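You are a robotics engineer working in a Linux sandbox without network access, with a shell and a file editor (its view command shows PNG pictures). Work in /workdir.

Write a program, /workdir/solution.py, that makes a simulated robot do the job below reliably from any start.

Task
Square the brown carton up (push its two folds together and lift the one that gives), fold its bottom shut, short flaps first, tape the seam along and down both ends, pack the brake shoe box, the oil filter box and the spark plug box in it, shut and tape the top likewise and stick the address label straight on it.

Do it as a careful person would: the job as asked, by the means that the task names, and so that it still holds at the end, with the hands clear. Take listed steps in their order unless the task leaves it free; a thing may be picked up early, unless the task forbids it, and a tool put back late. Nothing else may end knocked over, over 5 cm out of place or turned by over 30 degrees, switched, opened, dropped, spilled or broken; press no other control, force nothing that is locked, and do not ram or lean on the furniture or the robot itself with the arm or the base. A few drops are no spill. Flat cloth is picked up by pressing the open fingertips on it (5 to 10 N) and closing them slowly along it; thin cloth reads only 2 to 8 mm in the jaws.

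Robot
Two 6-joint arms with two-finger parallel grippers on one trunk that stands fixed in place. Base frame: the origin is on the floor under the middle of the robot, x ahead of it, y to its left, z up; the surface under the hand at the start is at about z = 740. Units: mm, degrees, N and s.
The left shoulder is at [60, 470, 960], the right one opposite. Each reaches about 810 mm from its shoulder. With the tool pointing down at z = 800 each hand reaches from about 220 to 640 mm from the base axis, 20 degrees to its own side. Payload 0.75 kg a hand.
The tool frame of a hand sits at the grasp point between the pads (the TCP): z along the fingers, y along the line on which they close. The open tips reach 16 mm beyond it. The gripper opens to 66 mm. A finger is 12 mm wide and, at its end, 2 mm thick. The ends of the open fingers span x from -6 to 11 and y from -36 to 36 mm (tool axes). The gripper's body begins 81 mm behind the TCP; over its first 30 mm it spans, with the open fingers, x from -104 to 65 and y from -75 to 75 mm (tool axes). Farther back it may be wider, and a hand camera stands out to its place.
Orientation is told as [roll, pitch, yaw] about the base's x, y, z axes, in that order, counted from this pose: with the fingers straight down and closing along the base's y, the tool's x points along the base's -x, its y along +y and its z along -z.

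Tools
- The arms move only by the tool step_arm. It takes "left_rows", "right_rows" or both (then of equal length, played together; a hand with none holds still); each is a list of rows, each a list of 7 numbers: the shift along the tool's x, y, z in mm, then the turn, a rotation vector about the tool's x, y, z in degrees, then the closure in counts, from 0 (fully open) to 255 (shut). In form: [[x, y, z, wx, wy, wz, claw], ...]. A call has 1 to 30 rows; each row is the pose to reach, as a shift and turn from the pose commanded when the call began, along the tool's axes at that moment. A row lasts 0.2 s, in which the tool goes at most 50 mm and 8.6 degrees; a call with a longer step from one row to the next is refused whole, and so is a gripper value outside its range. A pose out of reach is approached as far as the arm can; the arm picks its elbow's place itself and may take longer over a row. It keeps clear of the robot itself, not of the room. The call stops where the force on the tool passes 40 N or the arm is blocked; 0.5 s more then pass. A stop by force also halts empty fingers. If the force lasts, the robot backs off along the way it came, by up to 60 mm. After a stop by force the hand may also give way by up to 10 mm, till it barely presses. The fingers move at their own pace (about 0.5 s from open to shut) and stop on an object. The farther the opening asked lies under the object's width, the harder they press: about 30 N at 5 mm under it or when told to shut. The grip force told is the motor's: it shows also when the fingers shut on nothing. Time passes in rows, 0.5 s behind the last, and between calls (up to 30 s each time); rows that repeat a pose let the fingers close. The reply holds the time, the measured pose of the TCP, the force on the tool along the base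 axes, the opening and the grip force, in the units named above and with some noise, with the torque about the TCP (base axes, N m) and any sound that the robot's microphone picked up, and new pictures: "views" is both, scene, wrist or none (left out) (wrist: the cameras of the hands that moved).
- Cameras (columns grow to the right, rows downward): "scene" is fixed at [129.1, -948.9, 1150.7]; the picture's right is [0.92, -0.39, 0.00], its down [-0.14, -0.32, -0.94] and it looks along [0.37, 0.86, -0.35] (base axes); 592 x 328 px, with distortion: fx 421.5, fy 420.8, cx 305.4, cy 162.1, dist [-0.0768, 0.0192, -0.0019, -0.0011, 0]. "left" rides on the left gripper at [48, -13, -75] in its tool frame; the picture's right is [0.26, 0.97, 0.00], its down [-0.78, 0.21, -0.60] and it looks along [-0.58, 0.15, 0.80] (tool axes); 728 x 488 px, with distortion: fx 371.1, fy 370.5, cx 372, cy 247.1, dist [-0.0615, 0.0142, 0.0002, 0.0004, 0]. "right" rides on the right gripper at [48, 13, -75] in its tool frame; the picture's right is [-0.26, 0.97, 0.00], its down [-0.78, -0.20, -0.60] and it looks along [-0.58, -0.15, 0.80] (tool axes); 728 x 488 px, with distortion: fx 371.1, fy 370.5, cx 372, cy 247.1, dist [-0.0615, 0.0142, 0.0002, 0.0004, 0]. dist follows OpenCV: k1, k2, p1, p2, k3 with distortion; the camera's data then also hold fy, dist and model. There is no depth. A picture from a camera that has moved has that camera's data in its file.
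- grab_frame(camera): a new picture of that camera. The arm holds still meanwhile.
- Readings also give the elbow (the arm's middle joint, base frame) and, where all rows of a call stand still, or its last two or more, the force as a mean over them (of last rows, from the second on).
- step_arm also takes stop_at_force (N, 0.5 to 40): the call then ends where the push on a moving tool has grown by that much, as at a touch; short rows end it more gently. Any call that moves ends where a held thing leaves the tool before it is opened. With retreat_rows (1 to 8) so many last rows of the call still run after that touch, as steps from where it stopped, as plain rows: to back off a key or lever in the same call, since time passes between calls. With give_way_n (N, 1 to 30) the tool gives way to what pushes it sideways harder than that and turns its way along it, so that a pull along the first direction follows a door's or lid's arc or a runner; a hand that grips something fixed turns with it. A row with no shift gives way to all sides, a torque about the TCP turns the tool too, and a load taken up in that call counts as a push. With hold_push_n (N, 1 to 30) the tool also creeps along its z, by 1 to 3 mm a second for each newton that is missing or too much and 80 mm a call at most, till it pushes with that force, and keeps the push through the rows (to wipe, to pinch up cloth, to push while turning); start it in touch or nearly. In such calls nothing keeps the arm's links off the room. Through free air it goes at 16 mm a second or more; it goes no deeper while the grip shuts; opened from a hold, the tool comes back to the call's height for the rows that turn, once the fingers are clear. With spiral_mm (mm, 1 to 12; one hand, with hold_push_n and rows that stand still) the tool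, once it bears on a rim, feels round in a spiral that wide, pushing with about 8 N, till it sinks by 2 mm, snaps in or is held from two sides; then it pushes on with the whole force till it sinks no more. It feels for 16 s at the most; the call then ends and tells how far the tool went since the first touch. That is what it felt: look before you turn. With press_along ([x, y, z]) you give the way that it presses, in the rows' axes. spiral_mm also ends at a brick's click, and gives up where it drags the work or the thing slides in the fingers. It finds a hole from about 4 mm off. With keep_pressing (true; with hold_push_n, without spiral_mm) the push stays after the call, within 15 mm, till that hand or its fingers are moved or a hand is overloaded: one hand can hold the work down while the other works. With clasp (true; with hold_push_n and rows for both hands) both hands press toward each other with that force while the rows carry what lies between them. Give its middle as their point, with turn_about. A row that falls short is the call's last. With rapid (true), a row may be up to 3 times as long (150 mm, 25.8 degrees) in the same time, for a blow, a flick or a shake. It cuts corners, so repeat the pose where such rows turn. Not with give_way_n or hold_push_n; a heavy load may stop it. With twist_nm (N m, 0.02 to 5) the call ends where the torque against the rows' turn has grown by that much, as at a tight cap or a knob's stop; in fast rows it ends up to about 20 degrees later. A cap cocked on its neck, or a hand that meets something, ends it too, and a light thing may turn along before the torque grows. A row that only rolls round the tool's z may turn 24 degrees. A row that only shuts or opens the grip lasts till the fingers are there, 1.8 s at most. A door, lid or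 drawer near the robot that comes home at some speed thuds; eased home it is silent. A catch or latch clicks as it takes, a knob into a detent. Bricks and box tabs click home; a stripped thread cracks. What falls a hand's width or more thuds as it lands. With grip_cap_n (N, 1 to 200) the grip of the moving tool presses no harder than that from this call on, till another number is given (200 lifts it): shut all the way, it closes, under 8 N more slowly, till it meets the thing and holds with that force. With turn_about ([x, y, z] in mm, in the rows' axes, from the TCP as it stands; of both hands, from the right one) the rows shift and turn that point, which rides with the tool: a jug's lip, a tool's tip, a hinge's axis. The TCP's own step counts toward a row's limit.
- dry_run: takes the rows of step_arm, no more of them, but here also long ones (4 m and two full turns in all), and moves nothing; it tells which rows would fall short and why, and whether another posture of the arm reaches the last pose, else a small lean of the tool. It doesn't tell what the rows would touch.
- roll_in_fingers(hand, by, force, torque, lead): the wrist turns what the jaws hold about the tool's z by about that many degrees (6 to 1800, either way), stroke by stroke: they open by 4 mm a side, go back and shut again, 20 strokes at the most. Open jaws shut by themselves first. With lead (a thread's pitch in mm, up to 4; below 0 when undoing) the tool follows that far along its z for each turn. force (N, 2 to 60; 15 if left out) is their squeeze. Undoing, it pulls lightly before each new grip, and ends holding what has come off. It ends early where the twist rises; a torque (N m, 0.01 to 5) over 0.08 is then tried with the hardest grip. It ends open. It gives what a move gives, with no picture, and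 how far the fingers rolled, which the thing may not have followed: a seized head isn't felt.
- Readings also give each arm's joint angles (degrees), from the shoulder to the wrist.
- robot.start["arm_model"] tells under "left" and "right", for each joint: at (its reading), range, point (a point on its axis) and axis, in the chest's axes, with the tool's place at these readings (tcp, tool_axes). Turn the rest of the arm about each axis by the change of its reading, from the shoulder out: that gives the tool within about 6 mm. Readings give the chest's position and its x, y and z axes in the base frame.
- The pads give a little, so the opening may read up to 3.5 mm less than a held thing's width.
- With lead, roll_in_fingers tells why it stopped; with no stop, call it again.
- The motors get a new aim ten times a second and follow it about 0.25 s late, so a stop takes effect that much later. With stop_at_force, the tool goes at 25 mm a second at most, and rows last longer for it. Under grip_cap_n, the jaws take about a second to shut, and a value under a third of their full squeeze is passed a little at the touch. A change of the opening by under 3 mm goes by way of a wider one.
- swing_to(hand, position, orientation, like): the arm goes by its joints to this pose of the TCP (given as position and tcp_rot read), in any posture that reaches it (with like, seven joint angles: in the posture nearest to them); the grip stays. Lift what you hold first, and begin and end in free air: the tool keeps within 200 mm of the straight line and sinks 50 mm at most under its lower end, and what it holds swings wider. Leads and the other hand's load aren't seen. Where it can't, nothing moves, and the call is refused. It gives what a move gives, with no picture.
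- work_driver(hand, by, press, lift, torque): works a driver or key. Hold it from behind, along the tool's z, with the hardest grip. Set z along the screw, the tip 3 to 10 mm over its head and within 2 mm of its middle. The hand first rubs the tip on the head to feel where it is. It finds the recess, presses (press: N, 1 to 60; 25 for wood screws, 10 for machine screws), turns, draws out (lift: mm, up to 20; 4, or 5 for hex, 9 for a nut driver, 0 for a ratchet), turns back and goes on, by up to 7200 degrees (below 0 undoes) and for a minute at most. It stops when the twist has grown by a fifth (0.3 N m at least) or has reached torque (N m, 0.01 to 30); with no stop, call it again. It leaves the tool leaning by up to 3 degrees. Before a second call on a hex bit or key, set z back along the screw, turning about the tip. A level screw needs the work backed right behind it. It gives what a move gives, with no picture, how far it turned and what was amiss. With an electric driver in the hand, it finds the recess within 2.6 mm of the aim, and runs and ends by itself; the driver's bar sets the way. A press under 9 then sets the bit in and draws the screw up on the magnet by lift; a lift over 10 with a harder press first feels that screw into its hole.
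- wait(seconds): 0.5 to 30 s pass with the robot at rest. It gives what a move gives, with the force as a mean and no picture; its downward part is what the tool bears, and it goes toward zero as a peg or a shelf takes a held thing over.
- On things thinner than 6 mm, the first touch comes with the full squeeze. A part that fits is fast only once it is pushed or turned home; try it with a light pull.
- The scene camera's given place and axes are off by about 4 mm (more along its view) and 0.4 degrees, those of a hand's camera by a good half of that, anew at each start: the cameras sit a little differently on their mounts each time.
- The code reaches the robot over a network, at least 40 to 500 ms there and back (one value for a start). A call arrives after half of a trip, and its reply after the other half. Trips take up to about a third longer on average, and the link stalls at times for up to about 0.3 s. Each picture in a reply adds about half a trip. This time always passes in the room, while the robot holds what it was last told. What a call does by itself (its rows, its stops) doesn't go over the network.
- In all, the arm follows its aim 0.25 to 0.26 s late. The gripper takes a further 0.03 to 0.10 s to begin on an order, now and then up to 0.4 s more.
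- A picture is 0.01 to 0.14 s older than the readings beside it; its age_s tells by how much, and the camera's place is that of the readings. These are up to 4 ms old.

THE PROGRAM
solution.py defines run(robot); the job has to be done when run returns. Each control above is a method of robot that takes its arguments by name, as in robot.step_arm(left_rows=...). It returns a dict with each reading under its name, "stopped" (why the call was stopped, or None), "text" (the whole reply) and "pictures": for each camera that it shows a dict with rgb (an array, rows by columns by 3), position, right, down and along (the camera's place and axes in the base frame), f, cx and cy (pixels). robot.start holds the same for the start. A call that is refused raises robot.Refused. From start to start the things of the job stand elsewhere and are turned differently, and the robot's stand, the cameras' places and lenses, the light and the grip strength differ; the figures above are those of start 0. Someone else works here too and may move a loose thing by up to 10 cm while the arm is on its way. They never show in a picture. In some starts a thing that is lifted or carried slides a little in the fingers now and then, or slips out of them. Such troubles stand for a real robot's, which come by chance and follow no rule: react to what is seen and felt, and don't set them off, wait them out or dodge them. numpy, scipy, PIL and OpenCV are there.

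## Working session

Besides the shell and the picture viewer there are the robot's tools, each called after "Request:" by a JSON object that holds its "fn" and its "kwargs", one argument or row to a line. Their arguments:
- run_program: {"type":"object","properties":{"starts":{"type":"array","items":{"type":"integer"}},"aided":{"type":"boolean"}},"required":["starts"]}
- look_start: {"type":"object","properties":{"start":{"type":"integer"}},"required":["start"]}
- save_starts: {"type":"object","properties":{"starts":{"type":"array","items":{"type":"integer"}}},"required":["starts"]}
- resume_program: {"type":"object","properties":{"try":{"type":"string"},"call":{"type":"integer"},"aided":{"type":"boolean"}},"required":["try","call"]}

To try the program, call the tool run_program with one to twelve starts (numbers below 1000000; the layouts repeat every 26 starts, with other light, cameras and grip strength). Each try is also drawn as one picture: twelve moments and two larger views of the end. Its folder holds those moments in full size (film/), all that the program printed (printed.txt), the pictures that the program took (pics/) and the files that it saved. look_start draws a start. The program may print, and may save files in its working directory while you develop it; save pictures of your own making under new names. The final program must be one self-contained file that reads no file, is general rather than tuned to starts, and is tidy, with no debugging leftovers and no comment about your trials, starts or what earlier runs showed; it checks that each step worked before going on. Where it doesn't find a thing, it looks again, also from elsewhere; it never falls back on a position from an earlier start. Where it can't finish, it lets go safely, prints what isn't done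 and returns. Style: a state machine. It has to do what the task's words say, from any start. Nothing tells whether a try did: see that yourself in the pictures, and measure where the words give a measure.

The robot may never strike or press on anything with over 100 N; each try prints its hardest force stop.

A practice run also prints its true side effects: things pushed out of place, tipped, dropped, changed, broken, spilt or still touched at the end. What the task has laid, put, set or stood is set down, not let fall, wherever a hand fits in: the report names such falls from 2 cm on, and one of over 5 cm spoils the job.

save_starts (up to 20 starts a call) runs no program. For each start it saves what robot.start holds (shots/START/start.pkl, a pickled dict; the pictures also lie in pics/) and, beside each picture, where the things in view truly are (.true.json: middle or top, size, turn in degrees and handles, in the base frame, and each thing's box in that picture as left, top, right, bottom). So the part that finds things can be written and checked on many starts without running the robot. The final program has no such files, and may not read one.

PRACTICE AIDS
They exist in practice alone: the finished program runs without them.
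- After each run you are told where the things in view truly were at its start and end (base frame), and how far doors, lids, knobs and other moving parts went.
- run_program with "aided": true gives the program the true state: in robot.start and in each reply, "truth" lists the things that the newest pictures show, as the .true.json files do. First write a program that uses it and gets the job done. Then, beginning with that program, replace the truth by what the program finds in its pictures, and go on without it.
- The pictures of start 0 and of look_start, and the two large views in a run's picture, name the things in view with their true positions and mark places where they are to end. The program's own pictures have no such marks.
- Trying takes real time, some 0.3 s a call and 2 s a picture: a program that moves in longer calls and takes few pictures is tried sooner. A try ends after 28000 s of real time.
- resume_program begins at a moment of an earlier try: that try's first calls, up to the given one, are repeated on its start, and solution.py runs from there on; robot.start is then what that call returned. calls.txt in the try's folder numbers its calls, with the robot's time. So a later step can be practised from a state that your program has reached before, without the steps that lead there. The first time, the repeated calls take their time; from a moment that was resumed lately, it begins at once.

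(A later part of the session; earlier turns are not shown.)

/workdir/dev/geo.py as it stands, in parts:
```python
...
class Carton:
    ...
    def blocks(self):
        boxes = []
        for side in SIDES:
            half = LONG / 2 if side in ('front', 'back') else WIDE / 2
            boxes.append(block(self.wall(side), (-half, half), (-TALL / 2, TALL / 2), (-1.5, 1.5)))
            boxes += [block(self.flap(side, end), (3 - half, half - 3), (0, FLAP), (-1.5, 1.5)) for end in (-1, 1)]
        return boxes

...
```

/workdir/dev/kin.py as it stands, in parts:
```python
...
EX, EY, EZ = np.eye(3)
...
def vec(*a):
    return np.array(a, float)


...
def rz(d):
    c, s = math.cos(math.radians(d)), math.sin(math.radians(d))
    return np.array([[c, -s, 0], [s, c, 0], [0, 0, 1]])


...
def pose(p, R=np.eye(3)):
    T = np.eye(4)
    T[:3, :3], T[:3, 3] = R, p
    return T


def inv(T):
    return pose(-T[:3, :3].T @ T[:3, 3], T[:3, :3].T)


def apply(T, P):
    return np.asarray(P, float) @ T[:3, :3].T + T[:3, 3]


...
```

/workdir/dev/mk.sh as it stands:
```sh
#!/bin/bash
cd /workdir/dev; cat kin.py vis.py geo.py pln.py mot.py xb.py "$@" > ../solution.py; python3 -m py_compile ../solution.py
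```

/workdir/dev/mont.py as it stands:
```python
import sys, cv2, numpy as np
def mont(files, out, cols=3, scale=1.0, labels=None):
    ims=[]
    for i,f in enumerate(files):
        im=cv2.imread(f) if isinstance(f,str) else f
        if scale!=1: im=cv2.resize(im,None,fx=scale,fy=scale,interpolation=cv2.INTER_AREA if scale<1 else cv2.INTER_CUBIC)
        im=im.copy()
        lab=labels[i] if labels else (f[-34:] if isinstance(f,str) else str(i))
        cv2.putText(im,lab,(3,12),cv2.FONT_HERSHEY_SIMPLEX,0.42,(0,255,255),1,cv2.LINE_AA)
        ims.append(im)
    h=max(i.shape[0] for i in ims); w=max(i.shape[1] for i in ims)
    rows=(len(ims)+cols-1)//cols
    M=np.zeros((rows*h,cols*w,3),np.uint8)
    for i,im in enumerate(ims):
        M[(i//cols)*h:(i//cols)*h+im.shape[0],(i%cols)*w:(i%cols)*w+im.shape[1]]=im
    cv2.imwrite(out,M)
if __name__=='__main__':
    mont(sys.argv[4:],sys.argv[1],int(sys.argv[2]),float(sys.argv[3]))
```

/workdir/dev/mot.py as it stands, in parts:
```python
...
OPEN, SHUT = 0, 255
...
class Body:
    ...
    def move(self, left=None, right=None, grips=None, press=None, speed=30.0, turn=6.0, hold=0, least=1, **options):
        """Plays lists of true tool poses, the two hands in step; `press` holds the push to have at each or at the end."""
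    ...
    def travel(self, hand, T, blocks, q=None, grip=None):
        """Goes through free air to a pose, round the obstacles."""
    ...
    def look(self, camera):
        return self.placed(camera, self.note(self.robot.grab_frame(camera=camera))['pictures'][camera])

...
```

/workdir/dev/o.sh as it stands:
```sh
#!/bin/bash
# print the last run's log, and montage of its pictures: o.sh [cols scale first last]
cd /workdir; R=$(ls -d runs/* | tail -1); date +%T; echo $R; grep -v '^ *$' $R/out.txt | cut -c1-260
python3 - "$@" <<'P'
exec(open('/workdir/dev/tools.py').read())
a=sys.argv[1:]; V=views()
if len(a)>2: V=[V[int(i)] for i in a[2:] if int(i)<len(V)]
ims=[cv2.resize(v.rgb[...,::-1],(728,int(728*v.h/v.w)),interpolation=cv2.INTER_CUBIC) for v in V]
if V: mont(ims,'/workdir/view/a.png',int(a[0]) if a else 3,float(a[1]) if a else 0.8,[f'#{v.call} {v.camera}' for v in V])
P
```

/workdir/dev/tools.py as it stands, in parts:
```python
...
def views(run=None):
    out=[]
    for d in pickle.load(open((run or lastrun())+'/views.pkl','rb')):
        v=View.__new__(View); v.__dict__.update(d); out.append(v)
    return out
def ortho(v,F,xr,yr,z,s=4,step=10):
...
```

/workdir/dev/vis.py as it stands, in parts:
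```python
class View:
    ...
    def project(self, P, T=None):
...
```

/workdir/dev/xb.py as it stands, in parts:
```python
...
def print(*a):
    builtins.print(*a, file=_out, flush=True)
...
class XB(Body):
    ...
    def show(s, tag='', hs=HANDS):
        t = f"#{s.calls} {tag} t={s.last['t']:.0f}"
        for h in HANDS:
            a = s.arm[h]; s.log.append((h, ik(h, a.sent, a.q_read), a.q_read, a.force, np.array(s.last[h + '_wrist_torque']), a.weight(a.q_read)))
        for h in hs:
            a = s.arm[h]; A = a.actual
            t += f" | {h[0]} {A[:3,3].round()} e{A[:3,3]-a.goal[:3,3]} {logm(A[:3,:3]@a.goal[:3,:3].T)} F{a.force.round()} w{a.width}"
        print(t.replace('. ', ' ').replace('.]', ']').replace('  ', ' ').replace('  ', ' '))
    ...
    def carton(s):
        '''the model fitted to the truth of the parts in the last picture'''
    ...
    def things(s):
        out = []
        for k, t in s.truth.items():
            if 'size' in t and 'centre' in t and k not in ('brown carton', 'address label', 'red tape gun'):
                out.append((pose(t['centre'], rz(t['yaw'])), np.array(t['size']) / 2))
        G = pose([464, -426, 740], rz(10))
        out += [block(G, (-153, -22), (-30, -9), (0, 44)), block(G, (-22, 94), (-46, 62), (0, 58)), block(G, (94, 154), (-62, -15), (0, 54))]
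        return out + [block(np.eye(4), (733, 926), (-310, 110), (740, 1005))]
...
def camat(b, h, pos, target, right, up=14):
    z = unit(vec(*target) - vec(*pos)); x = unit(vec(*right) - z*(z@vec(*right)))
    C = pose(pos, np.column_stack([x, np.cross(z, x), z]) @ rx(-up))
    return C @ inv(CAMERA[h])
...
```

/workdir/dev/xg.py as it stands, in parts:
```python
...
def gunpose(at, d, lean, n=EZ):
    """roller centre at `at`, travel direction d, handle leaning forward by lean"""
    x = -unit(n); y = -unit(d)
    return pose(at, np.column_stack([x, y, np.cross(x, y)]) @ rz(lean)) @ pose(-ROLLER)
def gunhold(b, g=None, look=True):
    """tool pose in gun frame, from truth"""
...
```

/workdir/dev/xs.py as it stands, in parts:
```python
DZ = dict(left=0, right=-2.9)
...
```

```bash
cd /workdir; dev/o.sh 3 0.8
```

```text
07:24:08
runs/032_start11
     bB=87 fB=86 lB=90 rB=90 carton[387, -78, 866] y-125 t90
     K [ 448.9 -123.1  866.4] X [-58. -81.   0.] Y [  -0.   -0. -100.] res 0.6
#109 shut t=204 | r [ 386 -459 768] e[-0.2 0.4 -0.9] [ 0 -0 -0.2] F[ 2 -0 4] w21.8
33.3
#111 lifted t=212 | r [ 466 -448 1087] e[ 1.1 -2.4 -6.4] [ 0.3 0.8 -0.1] F[ 1 1 -10] w21.8
     bB=87 fB=86 lB=90 rB=90 carton[387, -77, 866] y-125 t90
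     gun beta 84 play -0.6 tcp [-95.7 -20.2  33.2] roller in K [186.6 -18.2 312.8]
#116 before t=225 | r [ 279 -355 1074] e[0.4 0.1 0.8] [ 0.3 0.3 -0.4] F[-3 -4 -9] w21.8
     bB=88 fB=86 lB=90 rB=90 carton[387, -77, 866] y-126 t90
     K [ 449.1 -122.1  866.4] X [-58. -81.   0.] Y [   0.   -0. -100.] res 0.5
     gun beta 84 play 0.1 tcp [-102.5  -22.2   19.6] roller in K [161.8   3.3 -13.1]
#118 touch t=228 | r [ 311 -337 1083] e[ 2.1 -1.6 2.2] [-0.2 0.2 -0.7] F[-5 -3 -8] w21.8
     K [ 449.1 -122.1  866.4] X [-58. -81.   0.] Y [   0.   -0. -100.] res 0.5
     gun beta 84 play 0.1 tcp [-101.8  -22.5   19.9] roller in K [128.2  -6.3   5.3]
#120 wall -118 t=230 | r [ 315 -333 1080] e[ 1.5 -3.2 -0.3] [-0.5 0.4 -0.7] F[-6 -6 -8] w21.8
     K [ 449.1 -122.1  866.4] X [-58. -81.   0.] Y [   0.   -0. -100.] res 0.5
     gun beta 85 play 1.1 tcp [-102.1  -21.7   19.8] roller in K [126.7  -0.7   6.6]
#122 wall -110 t=231 | r [ 319 -326 1080] e[ 1.1 -3.5 -0.5] [-0.7 0.4 -0.7] F[-6 -6 -9] w21.8
     bB=88 fB=87 lB=90 rB=90 carton[392, -73, 866] y-126 t90
     K [ 453.9 -119.   866.4] X [-59. -81.   0.] Y [  -0.   -0. -100.] res 0.6
     gun beta 84 play 1.3 tcp [-101.7  -21.8   19.8] roller in K [126.1  -0.1   2.9]
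#124 wall -102 t=233 | r [ 324 -322 1080] e[ 0.9 -5.2 -0.7] [-0.8 0.5 -0.8] F[-5 -6 -8] w21.8
     bB=88 fB=87 lB=90 rB=90 carton[395, -71, 866] y-126 t90
     K [ 456.9 -117.   866.3] X [-59. -81.   0.] Y [  -0.    0. -100.] res 0.7
     gun beta 84 play 2.0 tcp [-102.2  -22.3   20.7] roller in K [126.3   2.1   3.1]
#126 up -30 t=235 | r [ 324 -321 1095] e[ 0.8 -4.9 -1.1] [-0.8 0.3 -0.8] F[ -4 -4 -10] w21.8
     K [ 456.9 -117.   866.3] X [-59. -81.   0.] Y [  -0.    0. -100.] res 0.7
     gun beta 84 play 2.6 tcp [-101.8  -21.5   20.3] roller in K [127.2 -12.    3.9]
#128 up -15 t=237 | r [ 324 -320 1110] e[ 1.3 -4.1 -0.9] [-1 0.4 -0.7] F[ -4 -5 -10] w21.8
     K [ 456.9 -116.8  866.3] X [-59. -81.  -0.] Y [  -0.    0. -100.] res 0.6
     gun beta 84 play 2.5 tcp [-102.   -21.4   19.9] roller in K [126.8 -27.    3.2]
```

```bash
cd /workdir; cat dev/nose.py; cat dev/e_tape.py; for r in runs/*; do echo -n "$r: "; grep -h -c "heard" $r/out.txt 2>/dev/null; done | paste -sd' '; grep -h heard runs/*/out.txt | sort | uniq -c; python3 - <<'P'
exec(open('dev/tools.py').read())
for r in sorted(glob.glob('runs/*')):
    try: V=views(r)
    except Exception as e: continue
    print(r[5:8], ''.join(v.camera[0] for v in V), end=' | ')
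P
```

```text
exec(open('/workdir/dev/tools.py').read())
V=views(); a=sys.argv[1:]
ims=[];n=[]
for v in V:
    if v.camera=='left':
        u=v.project(apply(v.arms['right'][0],(3,-28,262))); x,y=int(u[0]),int(u[1])
        x=min(max(x,150),570); y=min(max(y,110),370)
        im=v.rgb[y-110:y+110,x-150:x+150,::-1]
        if v.T[2,1]>0: im=im[::-1,::-1]
        im=(255*(im/255.)**0.8).astype(np.uint8)
        ims.append(cv2.resize(im,(450,330),interpolation=cv2.INTER_CUBIC)); n.append(str(v.call))
mont(ims[:16],'/workdir/view/a.png',4,1.0,n)
def exp(b):
    b.sync(); b.watch = ['brown carton']
    hold = pickgun(b, pose([464,-426,740], rz(10)))
    def at(P, d, lean=0): return gunpose(P, d, lean) @ hold
    D = lambda s, z: pose([440, 10 - 50 * s, z - 1], from_rpy([0, -22, -65 + 40 * s]))
    b.move(left=D(0, 850)); b.move(left=D(0, 758), speed=10); b.move(left=D(1, 758), speed=5, turn=2); b.show('dragged'); b.move(left=D(1, 800)); b.look()
    t = b.truth['brown carton']; C = pose([*t['centre'][:2], 740], rz(t['yaw'])); X, Y = C[:3, 0], C[:3, 1]
    if DRY: C = pose([457,-70,740], rz(-50)); X, Y = C[:3, 0], C[:3, 1]
    Lp = lambda z: C @ tip([-95, -20, z], [0.6, 0.1, -0.8], [0, 1, 0], (8.5, 0, 15))
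    b.move(left=Lp(100)); b.move(left=Lp(2), speed=10); b.show('left down')
    b.move(right=at([440,-200,810], -EY, 10)); b.settle('right'); hold = gunhold(b)
    P = lambda x, y, z: apply(C, [x, y, z])
    b.move(right=at(P(-35, 10, 60), -Y, 30)); b.settle('right')
    b.move(right=at(P(-35, 10, 12), -Y, 30), speed=6, hold=4); b.show('press', ['right']); b.look('left')
    b.move(right=at(P(-35, -40, 12), -Y, 30), speed=5); b.show('pull', ['right']); b.look('left')
    b.move(right=at(P(-35, -50, 50), -Y, 30), speed=6); b.show('up', ['right']); b.look('left')
    b.move(right=at([420,-200,810], -EY, 0))
    b.move(right=[at([420,-200 + 50 * s,810], rz(95 * s) @ -EY, -30 * s) for s in np.linspace(0, 1, 8)])
    Y = rz(-35) @ Y
    for lean in (-35, -48, -60):
        b.move(right=at(P(80, -100, 50), Y, lean)); b.settle('right')
        b.move(right=at(P(80, -100, 18), Y, lean), speed=6, hold=4); b.show(f'press{lean}', ['right']); b.look('left')
        b.move(right=at(P(80, -98, 45), Y, lean), speed=6); b.show('up', ['right']); b.look('left')
    b.move(right=at(P(100, -80, 45), Y, -10), speed=10); b.look('left')
    b.move(right=at(P(100, -60, 18), Y, -10), speed=6)
    b.move(right=at(P(100, 10, 18), Y, -10), speed=6); b.show('pull', ['right']); b.look('left')
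    b.look()
runs/003_start2: runs/004_start11: runs/004_start33: runs/004_start7: runs/005_start11: 0 runs/005_start37: 0 runs/006_start11: 0 runs/007_start11: 0 runs/008_start11: 0 runs/009_start11: 0 runs/010_start11: 0 runs/011_start11: 0 runs/012_start11: 0 runs/013_start11: 0 runs/014_start11: 0 runs/015_start11: 0 runs/016_start11: 0 runs/017_start11: 0 runs/018_start11: 0 runs/019_start11: 0 runs/020_start11: 0 runs/021_start11: 0 runs/022_start11: 0 runs/023_start11: 0 runs/024_start11: 0 runs/025_start11: 0 runs/026_start11: 0 runs/027_start11: 0 runs/028_start11: 0 runs/029_start11: 0 runs/030_start11: 1 runs/031_start11: 0 runs/032_start11: 0
      1 TXT heard: rip
006 rrrrrrrrr | 007 rrs | 008 lrlrsssssssslrss | 009  | 010 llllllllr | 011 lrsssssssslrss | 012 sssslrssssssslrssssssslrssss | 013 ssssssssss | 014 srslrllllsl | 015 ssllllllll | 016 ss | 017 sssllllllllllls | 018 sssssssssssssl | 019 ssssss | 020 ssssssssssss | 021 sssssssss | 022 sssss | 023 ssssssss | 024 sssss | 025 ssssssssssssssssss | 026 sssssss | 027 ssssss | 028 ssssss | 029 ssssssssssss | 030 ssssrsssr | 031 sllsls | 032 sssssssss | 
```

```bash
cd /workdir; python3 - <<'P'
exec(open('dev/tools.py').read())
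G=pose([464,-426,740],rz(10))
ims=[];n=[]
for r in ('007','008'):
  for v in views(glob.glob(f'runs/{r}*')[0]):
    if v.camera=='right':
        p=apply(G,(130,-40,40)); u=v.project(p)
        if 0<u[0]<728 and 0<u[1]<488 and len(ims)<2:
            ims.append(ortho(v,G,(70,180),(-90,20),53,s=5)); n.append(r)
for v in views('runs/017_start11')[3:14:3]:
    if v.camera=='left':
        u=v.project(apply(v.arms['right'][0],(3,-28,262))); x,y=int(u[0]),int(u[1])
        x=min(max(x,100),620); y=min(max(y,100),380)
        im=v.rgb[y-100:y+100,x-100:x+100,::-1]
        if v.T[2,1]>0: im=im[::-1,::-1]
        ims.append(cv2.resize((255*(im/255.)**0.8).astype(np.uint8),(550,550),interpolation=cv2.INTER_CUBIC)); n.append(str(v.call))
mont(ims,'view/b.png',3,1.0,n)
P
```

```text
(no output)
```

View /workdir/view/b.png

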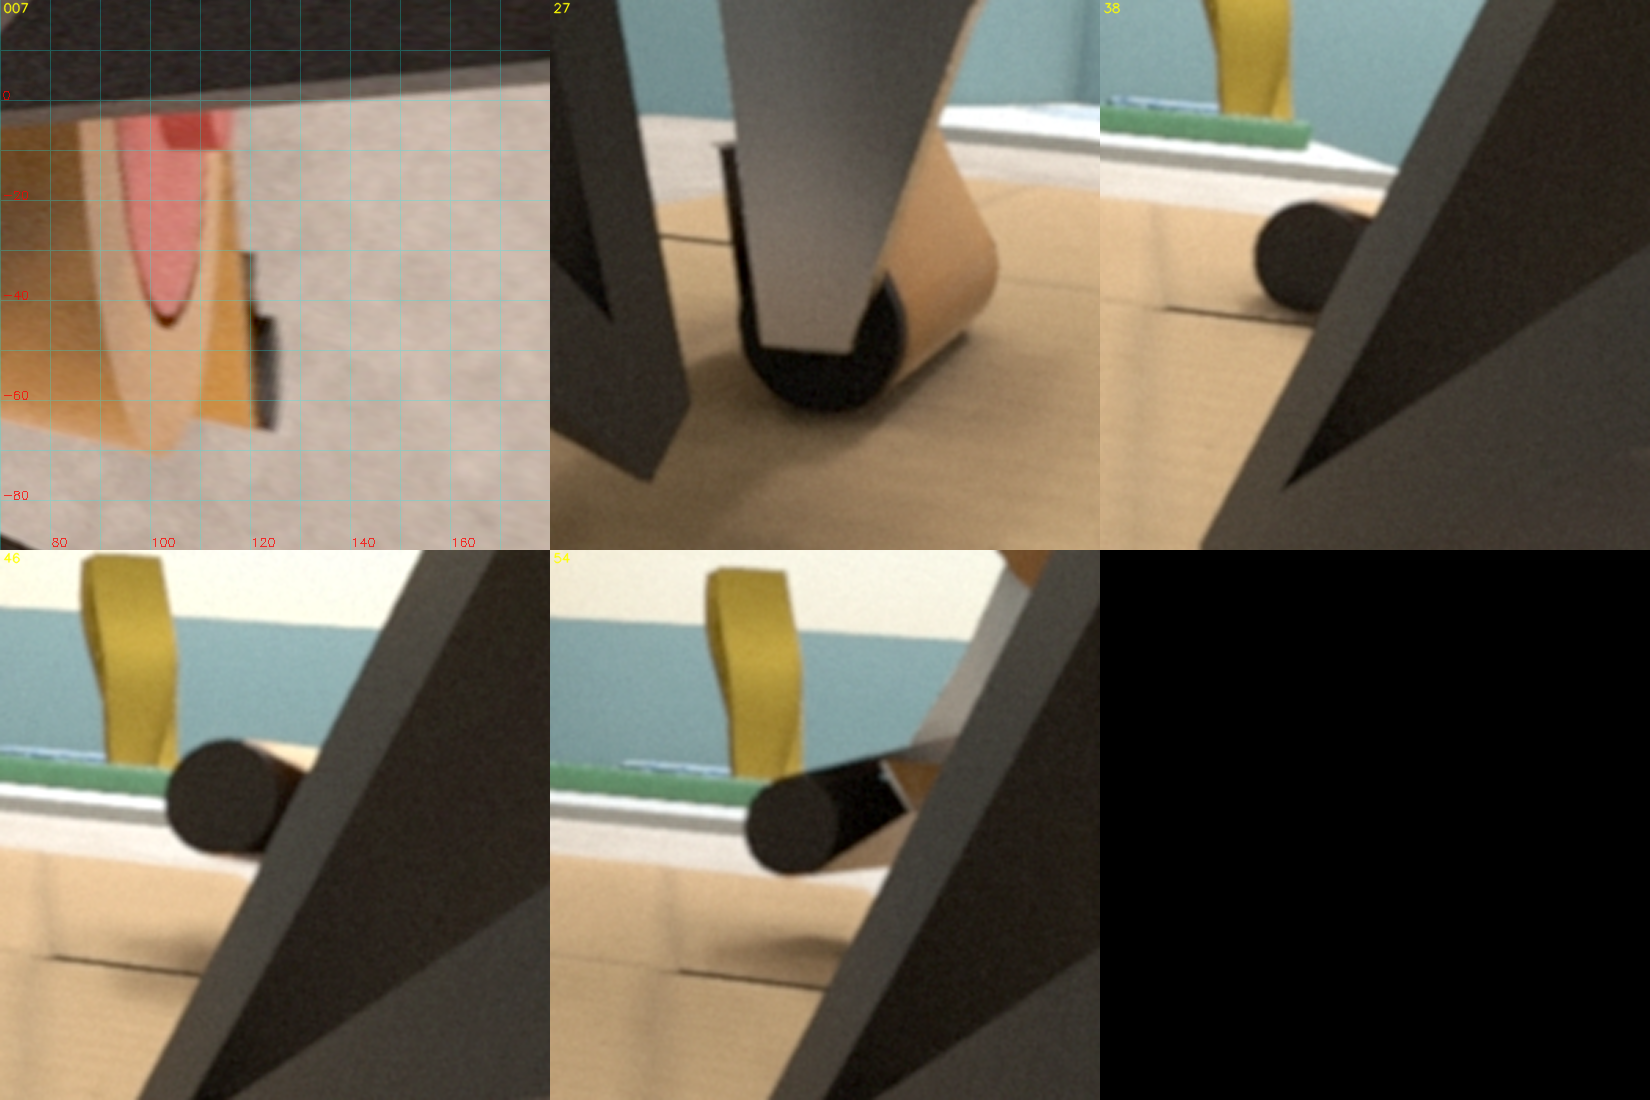

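```bash
cd /workdir; python3 - <<'P'
exec(open('dev/tools.py').read())
G=pose([464,-426,740],rz(10))
ims=[];n=[]
for r in ('006','007','008','009','010','011','012'):
  try: V=views(glob.glob(f'runs/{r}*')[0])
  except Exception as e: print(r,e); continue
  for v in V:
    if v.camera=='right':
        p=apply(G,(130,-40,40)); u=v.project(p)
        c=apply(inv(G),v.T[:3,3])
        if 0<u[0]<728 and 0<u[1]<488 and (p-v.T[:3,3])@v.T[:3,2]>0:
            print(r,getattr(v,'call',0),c,u)
            if r=='006': ims.append(ortho(v,G,(60,190),(-100,30),53,s=4.2)); n.append(f'{r} {c.round()}')
mont(ims[:6],'view/b.png',3,1.0,n)
P
```

```text
006 9 [  1.3  -4.1 376.2] [519.8 166.6]
006 14 [126.6  -2.2 186.7] [384.9 248.5]
006 27 [122.6 133.4 131.2] [371.8 203.8]
006 34 [ 119.2 -135.7  129.1] [355.9 100.8]
006 41 [179.7 107.2 150.4] [413.7 210.2]
006 53 [-58.1 166.  140. ] [674.2 173.6]
006 59 [165.2 -78.5 148.4] [412.2  60.2]
007 11 [-89.   -7.1 190.8] [412.1 380.8]
010 25 [-126.4  313.2  284.9] [189.6 384.6]
```

View /workdir/view/b.png

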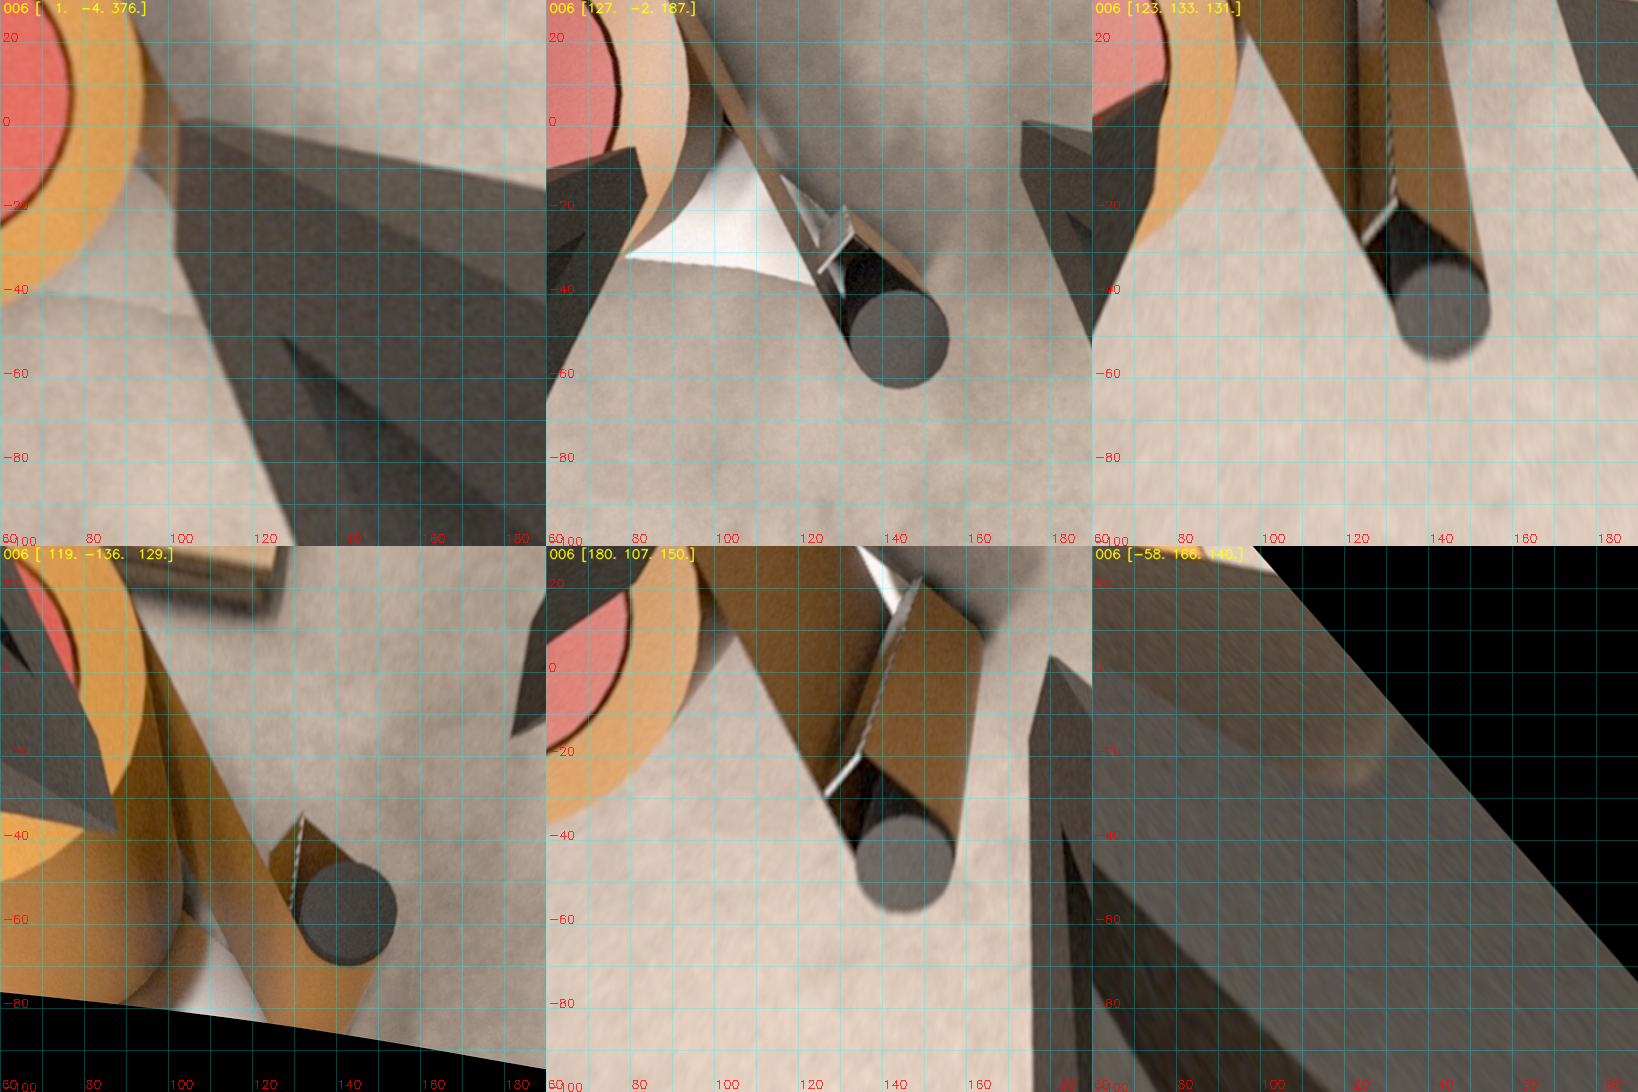

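```bash
cd /workdir/dev
cat > e_a.py <<'E'
def exp(b):
    K = b.K; H = b.v['H']
    X = -K.T[:3, 0]; top = K.T[2, 3] + 52.3
    def at(x, z, lean): return pose([0, 0, DZ['right']]) @ gunpose(vec(*(K.T[:3, 3] + x * X)[:2], top + z), X, lean) @ H
    def rep(t): b.show(t, ['right']); b.look(); b.carton(); return gunhold(b, look=False)
    for x, z, f in ((-112, -2, 0), (-112, 10, 0), (-105, 14, 0), (-95, 12, 5), (-85, 12, 10), (-70, 12, 10), (-50, 12, 10)):
        b.move(right=at(x, z, -27), press=dict(right=-f * EZ), speed=4); rep(f'{x} {z}')
E
python3 ck.py 32 129; ./mk.sh ck_state.py xs.py xc.py xf.py xg.py e_a.py && python3 dry.py 11
```

```text
/workdir/runs/032_start11
DRY: ok
```

Request:
{"fn": "resume_program", "kwargs": {
  "try": "032_start11",
  "call": 129,
  "aided": true
}}

```text
start 11: the program ran to its end; ended at 250 s after 14 calls; force stops 0; side effects: carton back bottom is still touched; pk gun is still touched; carton front bottom is still touched; picture: runs/033_start11/film.png
truly, at the start (base frame, mm): brown carton middle [440.0, -25.0, 742.0], turned -90.0 degrees; brake shoe box middle [375.0, 225.0, 757.0], turned 0.0 degrees; brown carton inside top [395.0, -25.0, 818.0], turned -90.0 degrees; oil filter box middle [446.0, 360.0, 760.0], turned 148.0 degrees; spark plug box middle [341.0, 160.0, 752.0], turned 167.0 degrees; address label middle [545.0, 220.0, 815.0], turned -90.0 degrees; brown carton front bottom flap middle [351.0, -25.0, 742.0], turned to 0.0 degrees (shut 90.0, open 0.0); brown carton back bottom flap middle [351.0, -175.0, 751.0], turned to 0.0 degrees (shut 90.0, open 0.0); brown carton left bottom flap middle [355.0, 10.0, 748.0], turned to 0.0 degrees (shut 90.0, open 0.0); brown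 carton back wall middle [440.0, -175.0, 751.0], turned to 178.0 degrees (shut 90.0, open 0.0); brown carton left wall middle [440.0, 10.0, 748.0], turned to 2.0 degrees (shut 90.0, open 0.0); label feeder middle [571.0, 220.0, 777.0], turned -90.0 degrees; brown carton front top flap middle [529.0, -25.0, 742.0], turned to 0.0 degrees (shut 90.0, open 0.0); brown carton left top flap middle [525.0, 10.0, 748.0], turned to 0.0 degrees (shut 90.0, open 0.0); brown carton back top flap middle [529.0, -175.0, 751.0], turned to 0.0 degrees (shut 90.0, open 0.0); red tape gun middle [464.0, -426.0, 769.0], turned 10.0 degrees
truly, at the end (base frame, mm): brown carton middle [421.0, -43.0, 866.0], turned -127.0 degrees; brake shoe box middle [373.0, 231.0, 757.0], turned 2.0 degrees; brown carton inside top [483.0, -89.0, 911.0], turned -127.0 degrees; oil filter box middle [446.0, 360.0, 760.0], turned 148.0 degrees; address label middle [545.0, 220.0, 815.0], turned -90.0 degrees; brown carton front bottom flap middle [452.0, -66.0, 919.0], turned to 86.5 degrees (shut 90.0, open 0.0); brown carton right bottom flap middle [439.0, -148.0, 913.0], turned to 89.6 degrees (shut 90.0, open 0.0); brown carton back bottom flap middle [514.0, -112.0, 918.0], turned to 88.4 degrees (shut 90.0, open 0.0); brown carton left bottom flap middle [527.0, -30.0, 913.0], turned to 89.6 degrees (shut 90.0, open 0.0); brown carton back wall middle [544.0, -135.0, 866.0], turned to 90.1 degrees (shut 90.0, open 0.0); brown carton right wall middle [416.0, -179.0, 866.0], turned to 89.9 degrees (shut 90.0, open 0.0); red tape gun middle [361.0, -267.0, 1038.0], turned 54.0 degrees; brown carton left wall middle [549.0, 1.0, 866.0], turned to 89.9 degrees (shut 90.0, open 0.0); brown carton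 front top flap middle [421.0, -43.0, 778.0], turned to 0.6 degrees (shut 90.0, open 0.0); brown carton right top flap middle [416.0, -178.0, 781.0], turned to -0.0 degrees (shut 90.0, open 0.0); brown carton back top flap middle [544.0, -134.0, 778.0], turned to 0.4 degrees (shut 90.0, open 0.0)
truly, parts that move: brown carton front bottom flap turns from 90 (shut) to 0 (open) degrees: 0 at the start, 0 to 89 on the way, 86.5 at the end; brown carton back bottom flap turns from 90 (shut) to 0 (open) degrees: 0 at the start, 0 to 90 on the way, 88.4 at the end; brown carton left bottom flap turns from 90 (shut) to 0 (open) degrees: 0 at the start, 0 to 89.7 on the way, 89.6 at the end; brown carton back wall turns from 90 (shut) to 0 (open) degrees: 178 at the start, 90.1 to 178 on the way, 90.1 at the end; brown carton left wall turns from 90 (shut) to 0 (open) degrees: 2 at the start, 2 to 89.9 on the way, 89.9 at the end; brown carton front top flap turns from 90 (shut) to 0 (open) degrees: 0 at the start, -1.2 to 1.4 on the way, 0.6 at the end; brown carton left top flap turns from 90 (shut) to 0 (open) degrees: 0 at the start, 0 to 0 on the way, 0 at the end; brown carton back top flap turns from 90 (shut) to 0 (open) degrees: 0 at the start, 0 to 0.4 on the way, 0.4 at the end
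```

```bash
cd /workdir; dev/o.sh 3 0.8
```

```text
07:27:37
runs/033_start11
#130 -112 -2 t=239 | r [ 318 -326 1117] e[-1 -3.4 -2 ] [-0.6 0.6 -0.2] F[4 0 1] w21.8
     bB=88 fB=87 lB=90 rB=90 carton[395, -71, 866] y-126 t90
     K [ 456.9 -116.8  866.3] X [-59. -81.  -0.] Y [  -0.    0. -100.] res 0.6
     gun beta 84 play 2.4 tcp [-101.6  -22.    20.1] roller in K [126.9 -39.2   1.6]
#132 -112 10 t=240 | r [ 321 -327 1131] e[ 2.1 -3.9 0.5] [-0.3 0.2 -0.8] F[-4 -2 -9] w21.8
     K [ 456.9 -116.8  866.3] X [-59. -81.  -0.] Y [  -0.    0. -100.] res 0.6
     gun beta 84 play 2.2 tcp [-102.5  -21.9   19.6] roller in K [122.5 -54.4   5.2]
#134 -105 14 t=242 | r [ 324 -323 1134] e[ 0.6 -5.6 -0.4] [-0.8 0.2 -1 ] F[ -5 -5 -10] w21.8
     K [ 456.9 -116.9  866.1] X [-59. -81.   0.] Y [  -0.    0. -100.] res 0.7
     gun beta 84 play 2.2 tcp [-102.4  -21.7   19.9] roller in K [119.2 -56.6   6.9]
TXT heard: rip
#136 -95 12 t=244 | r [ 332 -318 1135] e[ 3.2 -8.5 2.3] [-1 -0.1 -1.2] F[-8 -9 -2] w21.8
     bB=88 fB=87 lB=90 rB=90 carton[401, -67, 866] y-126 t90
     K [ 462.9 -112.7  866.2] X [-58. -81.  -0.] Y [  -0.    0. -100.] res 0.7
     gun beta 84 play 2.7 tcp [-101.9  -21.8   19.6] roller in K [119.1 -56.8   9.3]
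#138 -85 12 t=246 | r [ 336 -313 1138] e[ 1.6 -11.8 5.2] [-0.9 -0.6 -1.9] F[-10 -13 6] w22.3
     K [ 463.1 -112.4  866.2] X [-59. -81.   0.] Y [  -0.   -0. -100.] res 0.7
     gun beta 83 play 5.1 tcp [-101.5  -20.9   20.2] roller in K [119.8 -56.1   7.9]
#140 -70 12 t=248 | r [ 347 -303 1140] e[ 3.2 -14.1 7.7] [-0.8 -1 -2 ] F[-11 -15 7] w22.8
     bB=88 fB=87 lB=90 rB=90 carton[408, -62, 866] y-126 t90
     K [ 470.1 -107.4  866.2] X [-59. -81.  -0.] Y [  -0.    0. -100.] res 0.5
     gun beta 83 play 6.3 tcp [-100.5  -21.4   20.4] roller in K [117.7 -57.9   8. ]
#142 -50 12 t=250 | r [ 359 -285 1140] e[ 3.2 -12 6.9] [-0.6 -1.1 -1.7] F[-10 -12 6] w22.8
     bB=88 fB=86 lB=90 rB=90 carton[421, -43, 866] y-127 t90
     K [482.6 -88.9 866.2] X [-60. -80.   0.] Y [  -0.    0. -100.] res 0.8
     gun beta 83 play 6.6 tcp [-100.7  -21.2   20.8] roller in K [118.6 -56.6   8.5]
```

```bash
cd /workdir/dev
cat > e_a.py <<'E'
def exp(b):
    K = b.K; H = b.v['H']
    X = -K.T[:3, 0]; top = K.T[2, 3] + 52.3
    def at(x, z, lean): return pose([0, 0, DZ['right']]) @ gunpose(vec(*(K.T[:3, 3] + x * X)[:2], top + z), X, lean) @ H
    def rep(t): b.show(t, ['right']); b.look(); b.carton(); return gunhold(b, look=False)
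    for x, z, f in ((-108, 24, 0), (-95, 24, 0), (-85, 20, 4), (-65, 20, 6), (-45, 20, 6), (-25, 20, 6)):
        b.move(right=at(x, z, -27), press=dict(right=-f * EZ), speed=4); rep(f'{x} {z}')
E
python3 ck.py 33 137; ./mk.sh ck_state.py xs.py xc.py xf.py xg.py e_a.py && python3 dry.py 11
```

```text
/workdir/runs/033_start11
DRY: ok
```

Request:
{"fn": "resume_program", "kwargs": {
  "try": "033_start11",
  "call": 137,
  "aided": true
}}

```text
start 11: the program ran to its end; ended at 257 s after 12 calls; force stops 0; side effects: carton back bottom is still touched; pk gun is still touched; carton front bottom is still touched; picture: runs/034_start11/film.png
truly, at the start (base frame, mm): brown carton middle [440.0, -25.0, 742.0], turned -90.0 degrees; brake shoe box middle [375.0, 225.0, 757.0], turned 0.0 degrees; brown carton inside top [395.0, -25.0, 818.0], turned -90.0 degrees; oil filter box middle [446.0, 360.0, 760.0], turned 148.0 degrees; spark plug box middle [341.0, 160.0, 752.0], turned 167.0 degrees; address label middle [545.0, 220.0, 815.0], turned -90.0 degrees; brown carton front bottom flap middle [351.0, -25.0, 742.0], turned to 0.0 degrees (shut 90.0, open 0.0); brown carton back bottom flap middle [351.0, -175.0, 751.0], turned to 0.0 degrees (shut 90.0, open 0.0); brown carton left bottom flap middle [355.0, 10.0, 748.0], turned to 0.0 degrees (shut 90.0, open 0.0); brown carton back wall middle [440.0, -175.0, 751.0], turned to 178.0 degrees (shut 90.0, open 0.0); brown carton left wall middle [440.0, 10.0, 748.0], turned to 2.0 degrees (shut 90.0, open 0.0); label feeder middle [571.0, 220.0, 777.0], turned -90.0 degrees; brown carton front top flap middle [529.0, -25.0, 742.0], turned to 0.0 degrees (shut 90.0, open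 0.0); brown carton left top flap middle [525.0, 10.0, 748.0], turned to 0.0 degrees (shut 90.0, open 0.0); brown carton back top flap middle [529.0, -175.0, 751.0], turned to 0.0 degrees (shut 90.0, open 0.0); red tape gun middle [464.0, -426.0, 769.0], turned 10.0 degrees
truly, at the end (base frame, mm): brown carton middle [401.0, -67.0, 866.0], turned -126.0 degrees; brake shoe box middle [373.0, 231.0, 757.0], turned 2.0 degrees; brown carton inside top [463.0, -112.0, 911.0], turned -126.0 degrees; oil filter box middle [446.0, 360.0, 760.0], turned 148.0 degrees; spark plug box middle [341.0, 160.0, 752.0], turned 167.0 degrees; address label middle [545.0, 220.0, 815.0], turned -90.0 degrees; brown carton front bottom flap middle [432.0, -89.0, 919.0], turned to 87.2 degrees (shut 90.0, open 0.0); brown carton back bottom flap middle [494.0, -136.0, 918.0], turned to 88.1 degrees (shut 90.0, open 0.0); brown carton right bottom flap middle [420.0, -173.0, 913.0], turned to 89.6 degrees (shut 90.0, open 0.0); brown carton left bottom flap middle [506.0, -53.0, 913.0], turned to 89.6 degrees (shut 90.0, open 0.0); brown carton back wall middle [525.0, -158.0, 866.0], turned to 90.6 degrees (shut 90.0, open 0.0); brown carton right wall middle [397.0, -203.0, 866.0], turned to 89.4 degrees (shut 90.0, open 0.0); red tape gun middle [385.0, -227.0, 1040.0], turned 54.0 degrees; brown carton front top flap middle [401.0, -67.0, 778.0], turned to -0.0 degrees (shut 90.0, open 0.0); brown carton right top flap middle [397.0, -203.0, 782.0], turned to -0.0 degrees (shut 90.0, open 0.0); brown carton left top flap middle [528.0, -22.0, 782.0], turned to 0.0 degrees (shut 90.0, open 0.0)
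truly, parts that move: brown carton front bottom flap turns from 90 (shut) to 0 (open) degrees: 0 at the start, 0 to 87.2 on the way, 87.2 at the end; brown carton back bottom flap turns from 90 (shut) to 0 (open) degrees: 0 at the start, 0 to 88.1 on the way, 88.1 at the end; brown carton left bottom flap turns from 90 (shut) to 0 (open) degrees: 0 at the start, 0 to 89.6 on the way, 89.6 at the end; brown carton back wall turns from 90 (shut) to 0 (open) degrees: 178 at the start, 90.6 to 178 on the way, 90.6 at the end; brown carton left wall turns from 90 (shut) to 0 (open) degrees: 2 at the start, 2 to 2 on the way, 2 at the end; brown carton front top flap turns from 90 (shut) to 0 (open) degrees: 0 at the start, -0.1 to 0.5 on the way, -0 at the end; brown carton left top flap turns from 90 (shut) to 0 (open) degrees: 0 at the start, 0 to 0 on the way, 0 at the end; brown carton back top flap turns from 90 (shut) to 0 (open) degrees: 0 at the start, 0 to 1.2 on the way, 1.2 at the end
```

```bash
cd /workdir; dev/o.sh 3 0.8
```

```text
07:35:49
runs/034_start11
#138 -108 24 t=246 | r [ 328 -316 1147] e[ 0.3 -0.4 1.8] [-0 0.2 -0.2] F[-1 2 -9] w21.9
     bB=88 fB=87 lB=90 rB=90 rW=89 carton[401, -67, 866] y-126 t90
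     K [ 462.9 -112.6  866.4] X [-59. -81.  -0.] Y [  -0.    0. -100.] res 0.9
     gun beta 85 play 3.0 tcp [-101.7  -21.3   19.2] roller in K [119.  -69.1   0.6]
#140 -95 24 t=248 | r [ 338 -307 1146] e[ 2.2 -2 1.7] [-0.2 -0.2 -0.7] F[ -4 -4 -10] w21.9
     K [ 462.9 -112.6  866.4] X [-59. -81.  -0.] Y [  -0.    0. -100.] res 0.9
     gun beta 84 play 2.4 tcp [-101.6  -21.8   20.3] roller in K [103.8 -70.5   5. ]
#142 -85 20 t=250 | r [ 343 -299 1142] e[ 1.6 -1.4 1.5] [-0.3 -0.3 -0.7] F[-3 -3 -7] w21.8
     K [ 462.9 -112.6  866.4] X [-59. -81.  -0.] Y [  -0.    0. -100.] res 0.9
     gun beta 84 play 2.0 tcp [-101.5  -21.8   19.8] roller in K [ 92.3 -67.2   5.7]
#144 -65 20 t=252 | r [ 355 -284 1141] e[ 2.2 -2.7 -0.1] [-0.2 0.1 -0.6] F[-4 -4 -7] w21.8
     K [ 462.9 -112.6  866.4] X [-59. -81.  -0.] Y [  -0.    0. -100.] res 0.9
     gun beta 84 play 1.7 tcp [-101.1  -21.6   19.6] roller in K [ 72.6 -66.4   3.3]
#146 -45 20 t=254 | r [ 367 -267 1141] e[ 2.6 -2.5 -0.2] [-0.2 0.1 -0.6] F[-5 -4 -8] w21.8
     K [ 462.9 -112.5  866.4] X [-59. -81.  -0.] Y [  -0.    0. -100.] res 0.6
     gun beta 84 play 1.2 tcp [-101.3  -21.6   20.7] roller in K [ 50.4 -67.2   3. ]
#148 -25 20 t=256 | r [ 378 -251 1141] e[ 1.8 -2.6 0.1] [-0.6 0.2 -0.5] F[-6 -6 -7] w21.8
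     K [ 462.9 -112.5  866.3] X [-59. -81.   0.] Y [  -0.    0. -100.] res 0.6
     gun beta 84 play 1.3 tcp [-101.3  -21.6   20.7] roller in K [ 32.8 -66.4   3.8]
```

```bash
cd /workdir; python3 - <<'P'
exec(open('dev/tools.py').read())
V=views()
ims=[]
for v in (V[0],V[3],V[5]):
    u=v.project(vec(440,-150,920)); x,y=int(u[0]),int(u[1])
    ims.append(cv2.resize(v.rgb[y-60:y+60,x-60:x+70,::-1],None,fx=5,fy=5,interpolation=cv2.INTER_CUBIC))
cv2.imwrite('view/b.png',np.hstack(ims))
P
```

```text
(no output)
```

View /workdir/view/b.png

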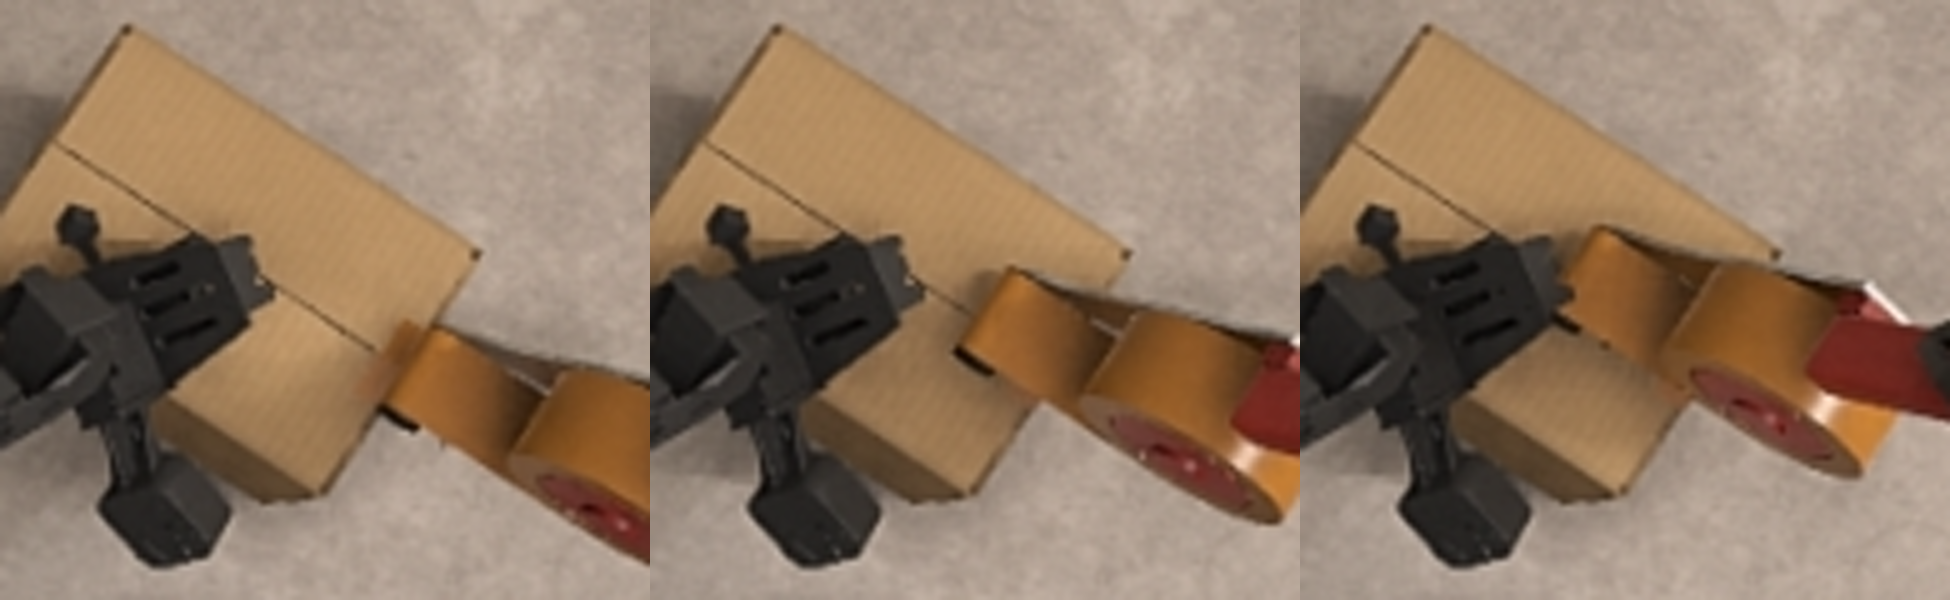

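```bash
cd /workdir/dev; cat >> xg.py <<'E'
def peek(b, pos, target, right, h='left', more=[]):
    T = camat(b, h, pos, target, right)
    b.travel(h, T, b.things() + b.K.blocks() + more, grip=OPEN); b.look(h)
E
cat > e_a.py <<'E'
def exp(b):
    K = b.K; H = b.v['H']
    X = -K.T[:3, 0]; top = K.T[2, 3] + 52.3; c = K.T[:3, 3]; N = np.cross(EZ, X)
    def at(x, z, lean): return pose([0, 0, DZ['right']]) @ gunpose(vec(*(K.T[:3, 3] + x * X)[:2], top + z), X, lean) @ H
    def rep(t): b.show(t, ['right']); b.look(); b.carton(); return gunhold(b, look=False)
    b.move(right=at(-25, 50, -27), press=dict(right=0 * EZ), speed=4); rep('up')
    b.move(left=b.left.goal @ pose([0, 0, -50]), press=dict(left=0 * EX), speed=8); b.look(); b.carton()
    peek(b, c - 170 * X + 190 * N + 110 * EZ, c - 90 * X + 40 * EZ, -X)
    b.move(right=at(-45, 90, -27), speed=4); rep('up'); b.look('left')
E
python3 ck.py 34 149; ./mk.sh ck_state.py xs.py xc.py xf.py xg.py e_a.py && python3 dry.py 11
```

```text
/workdir/runs/034_start11
DRY: ok
```

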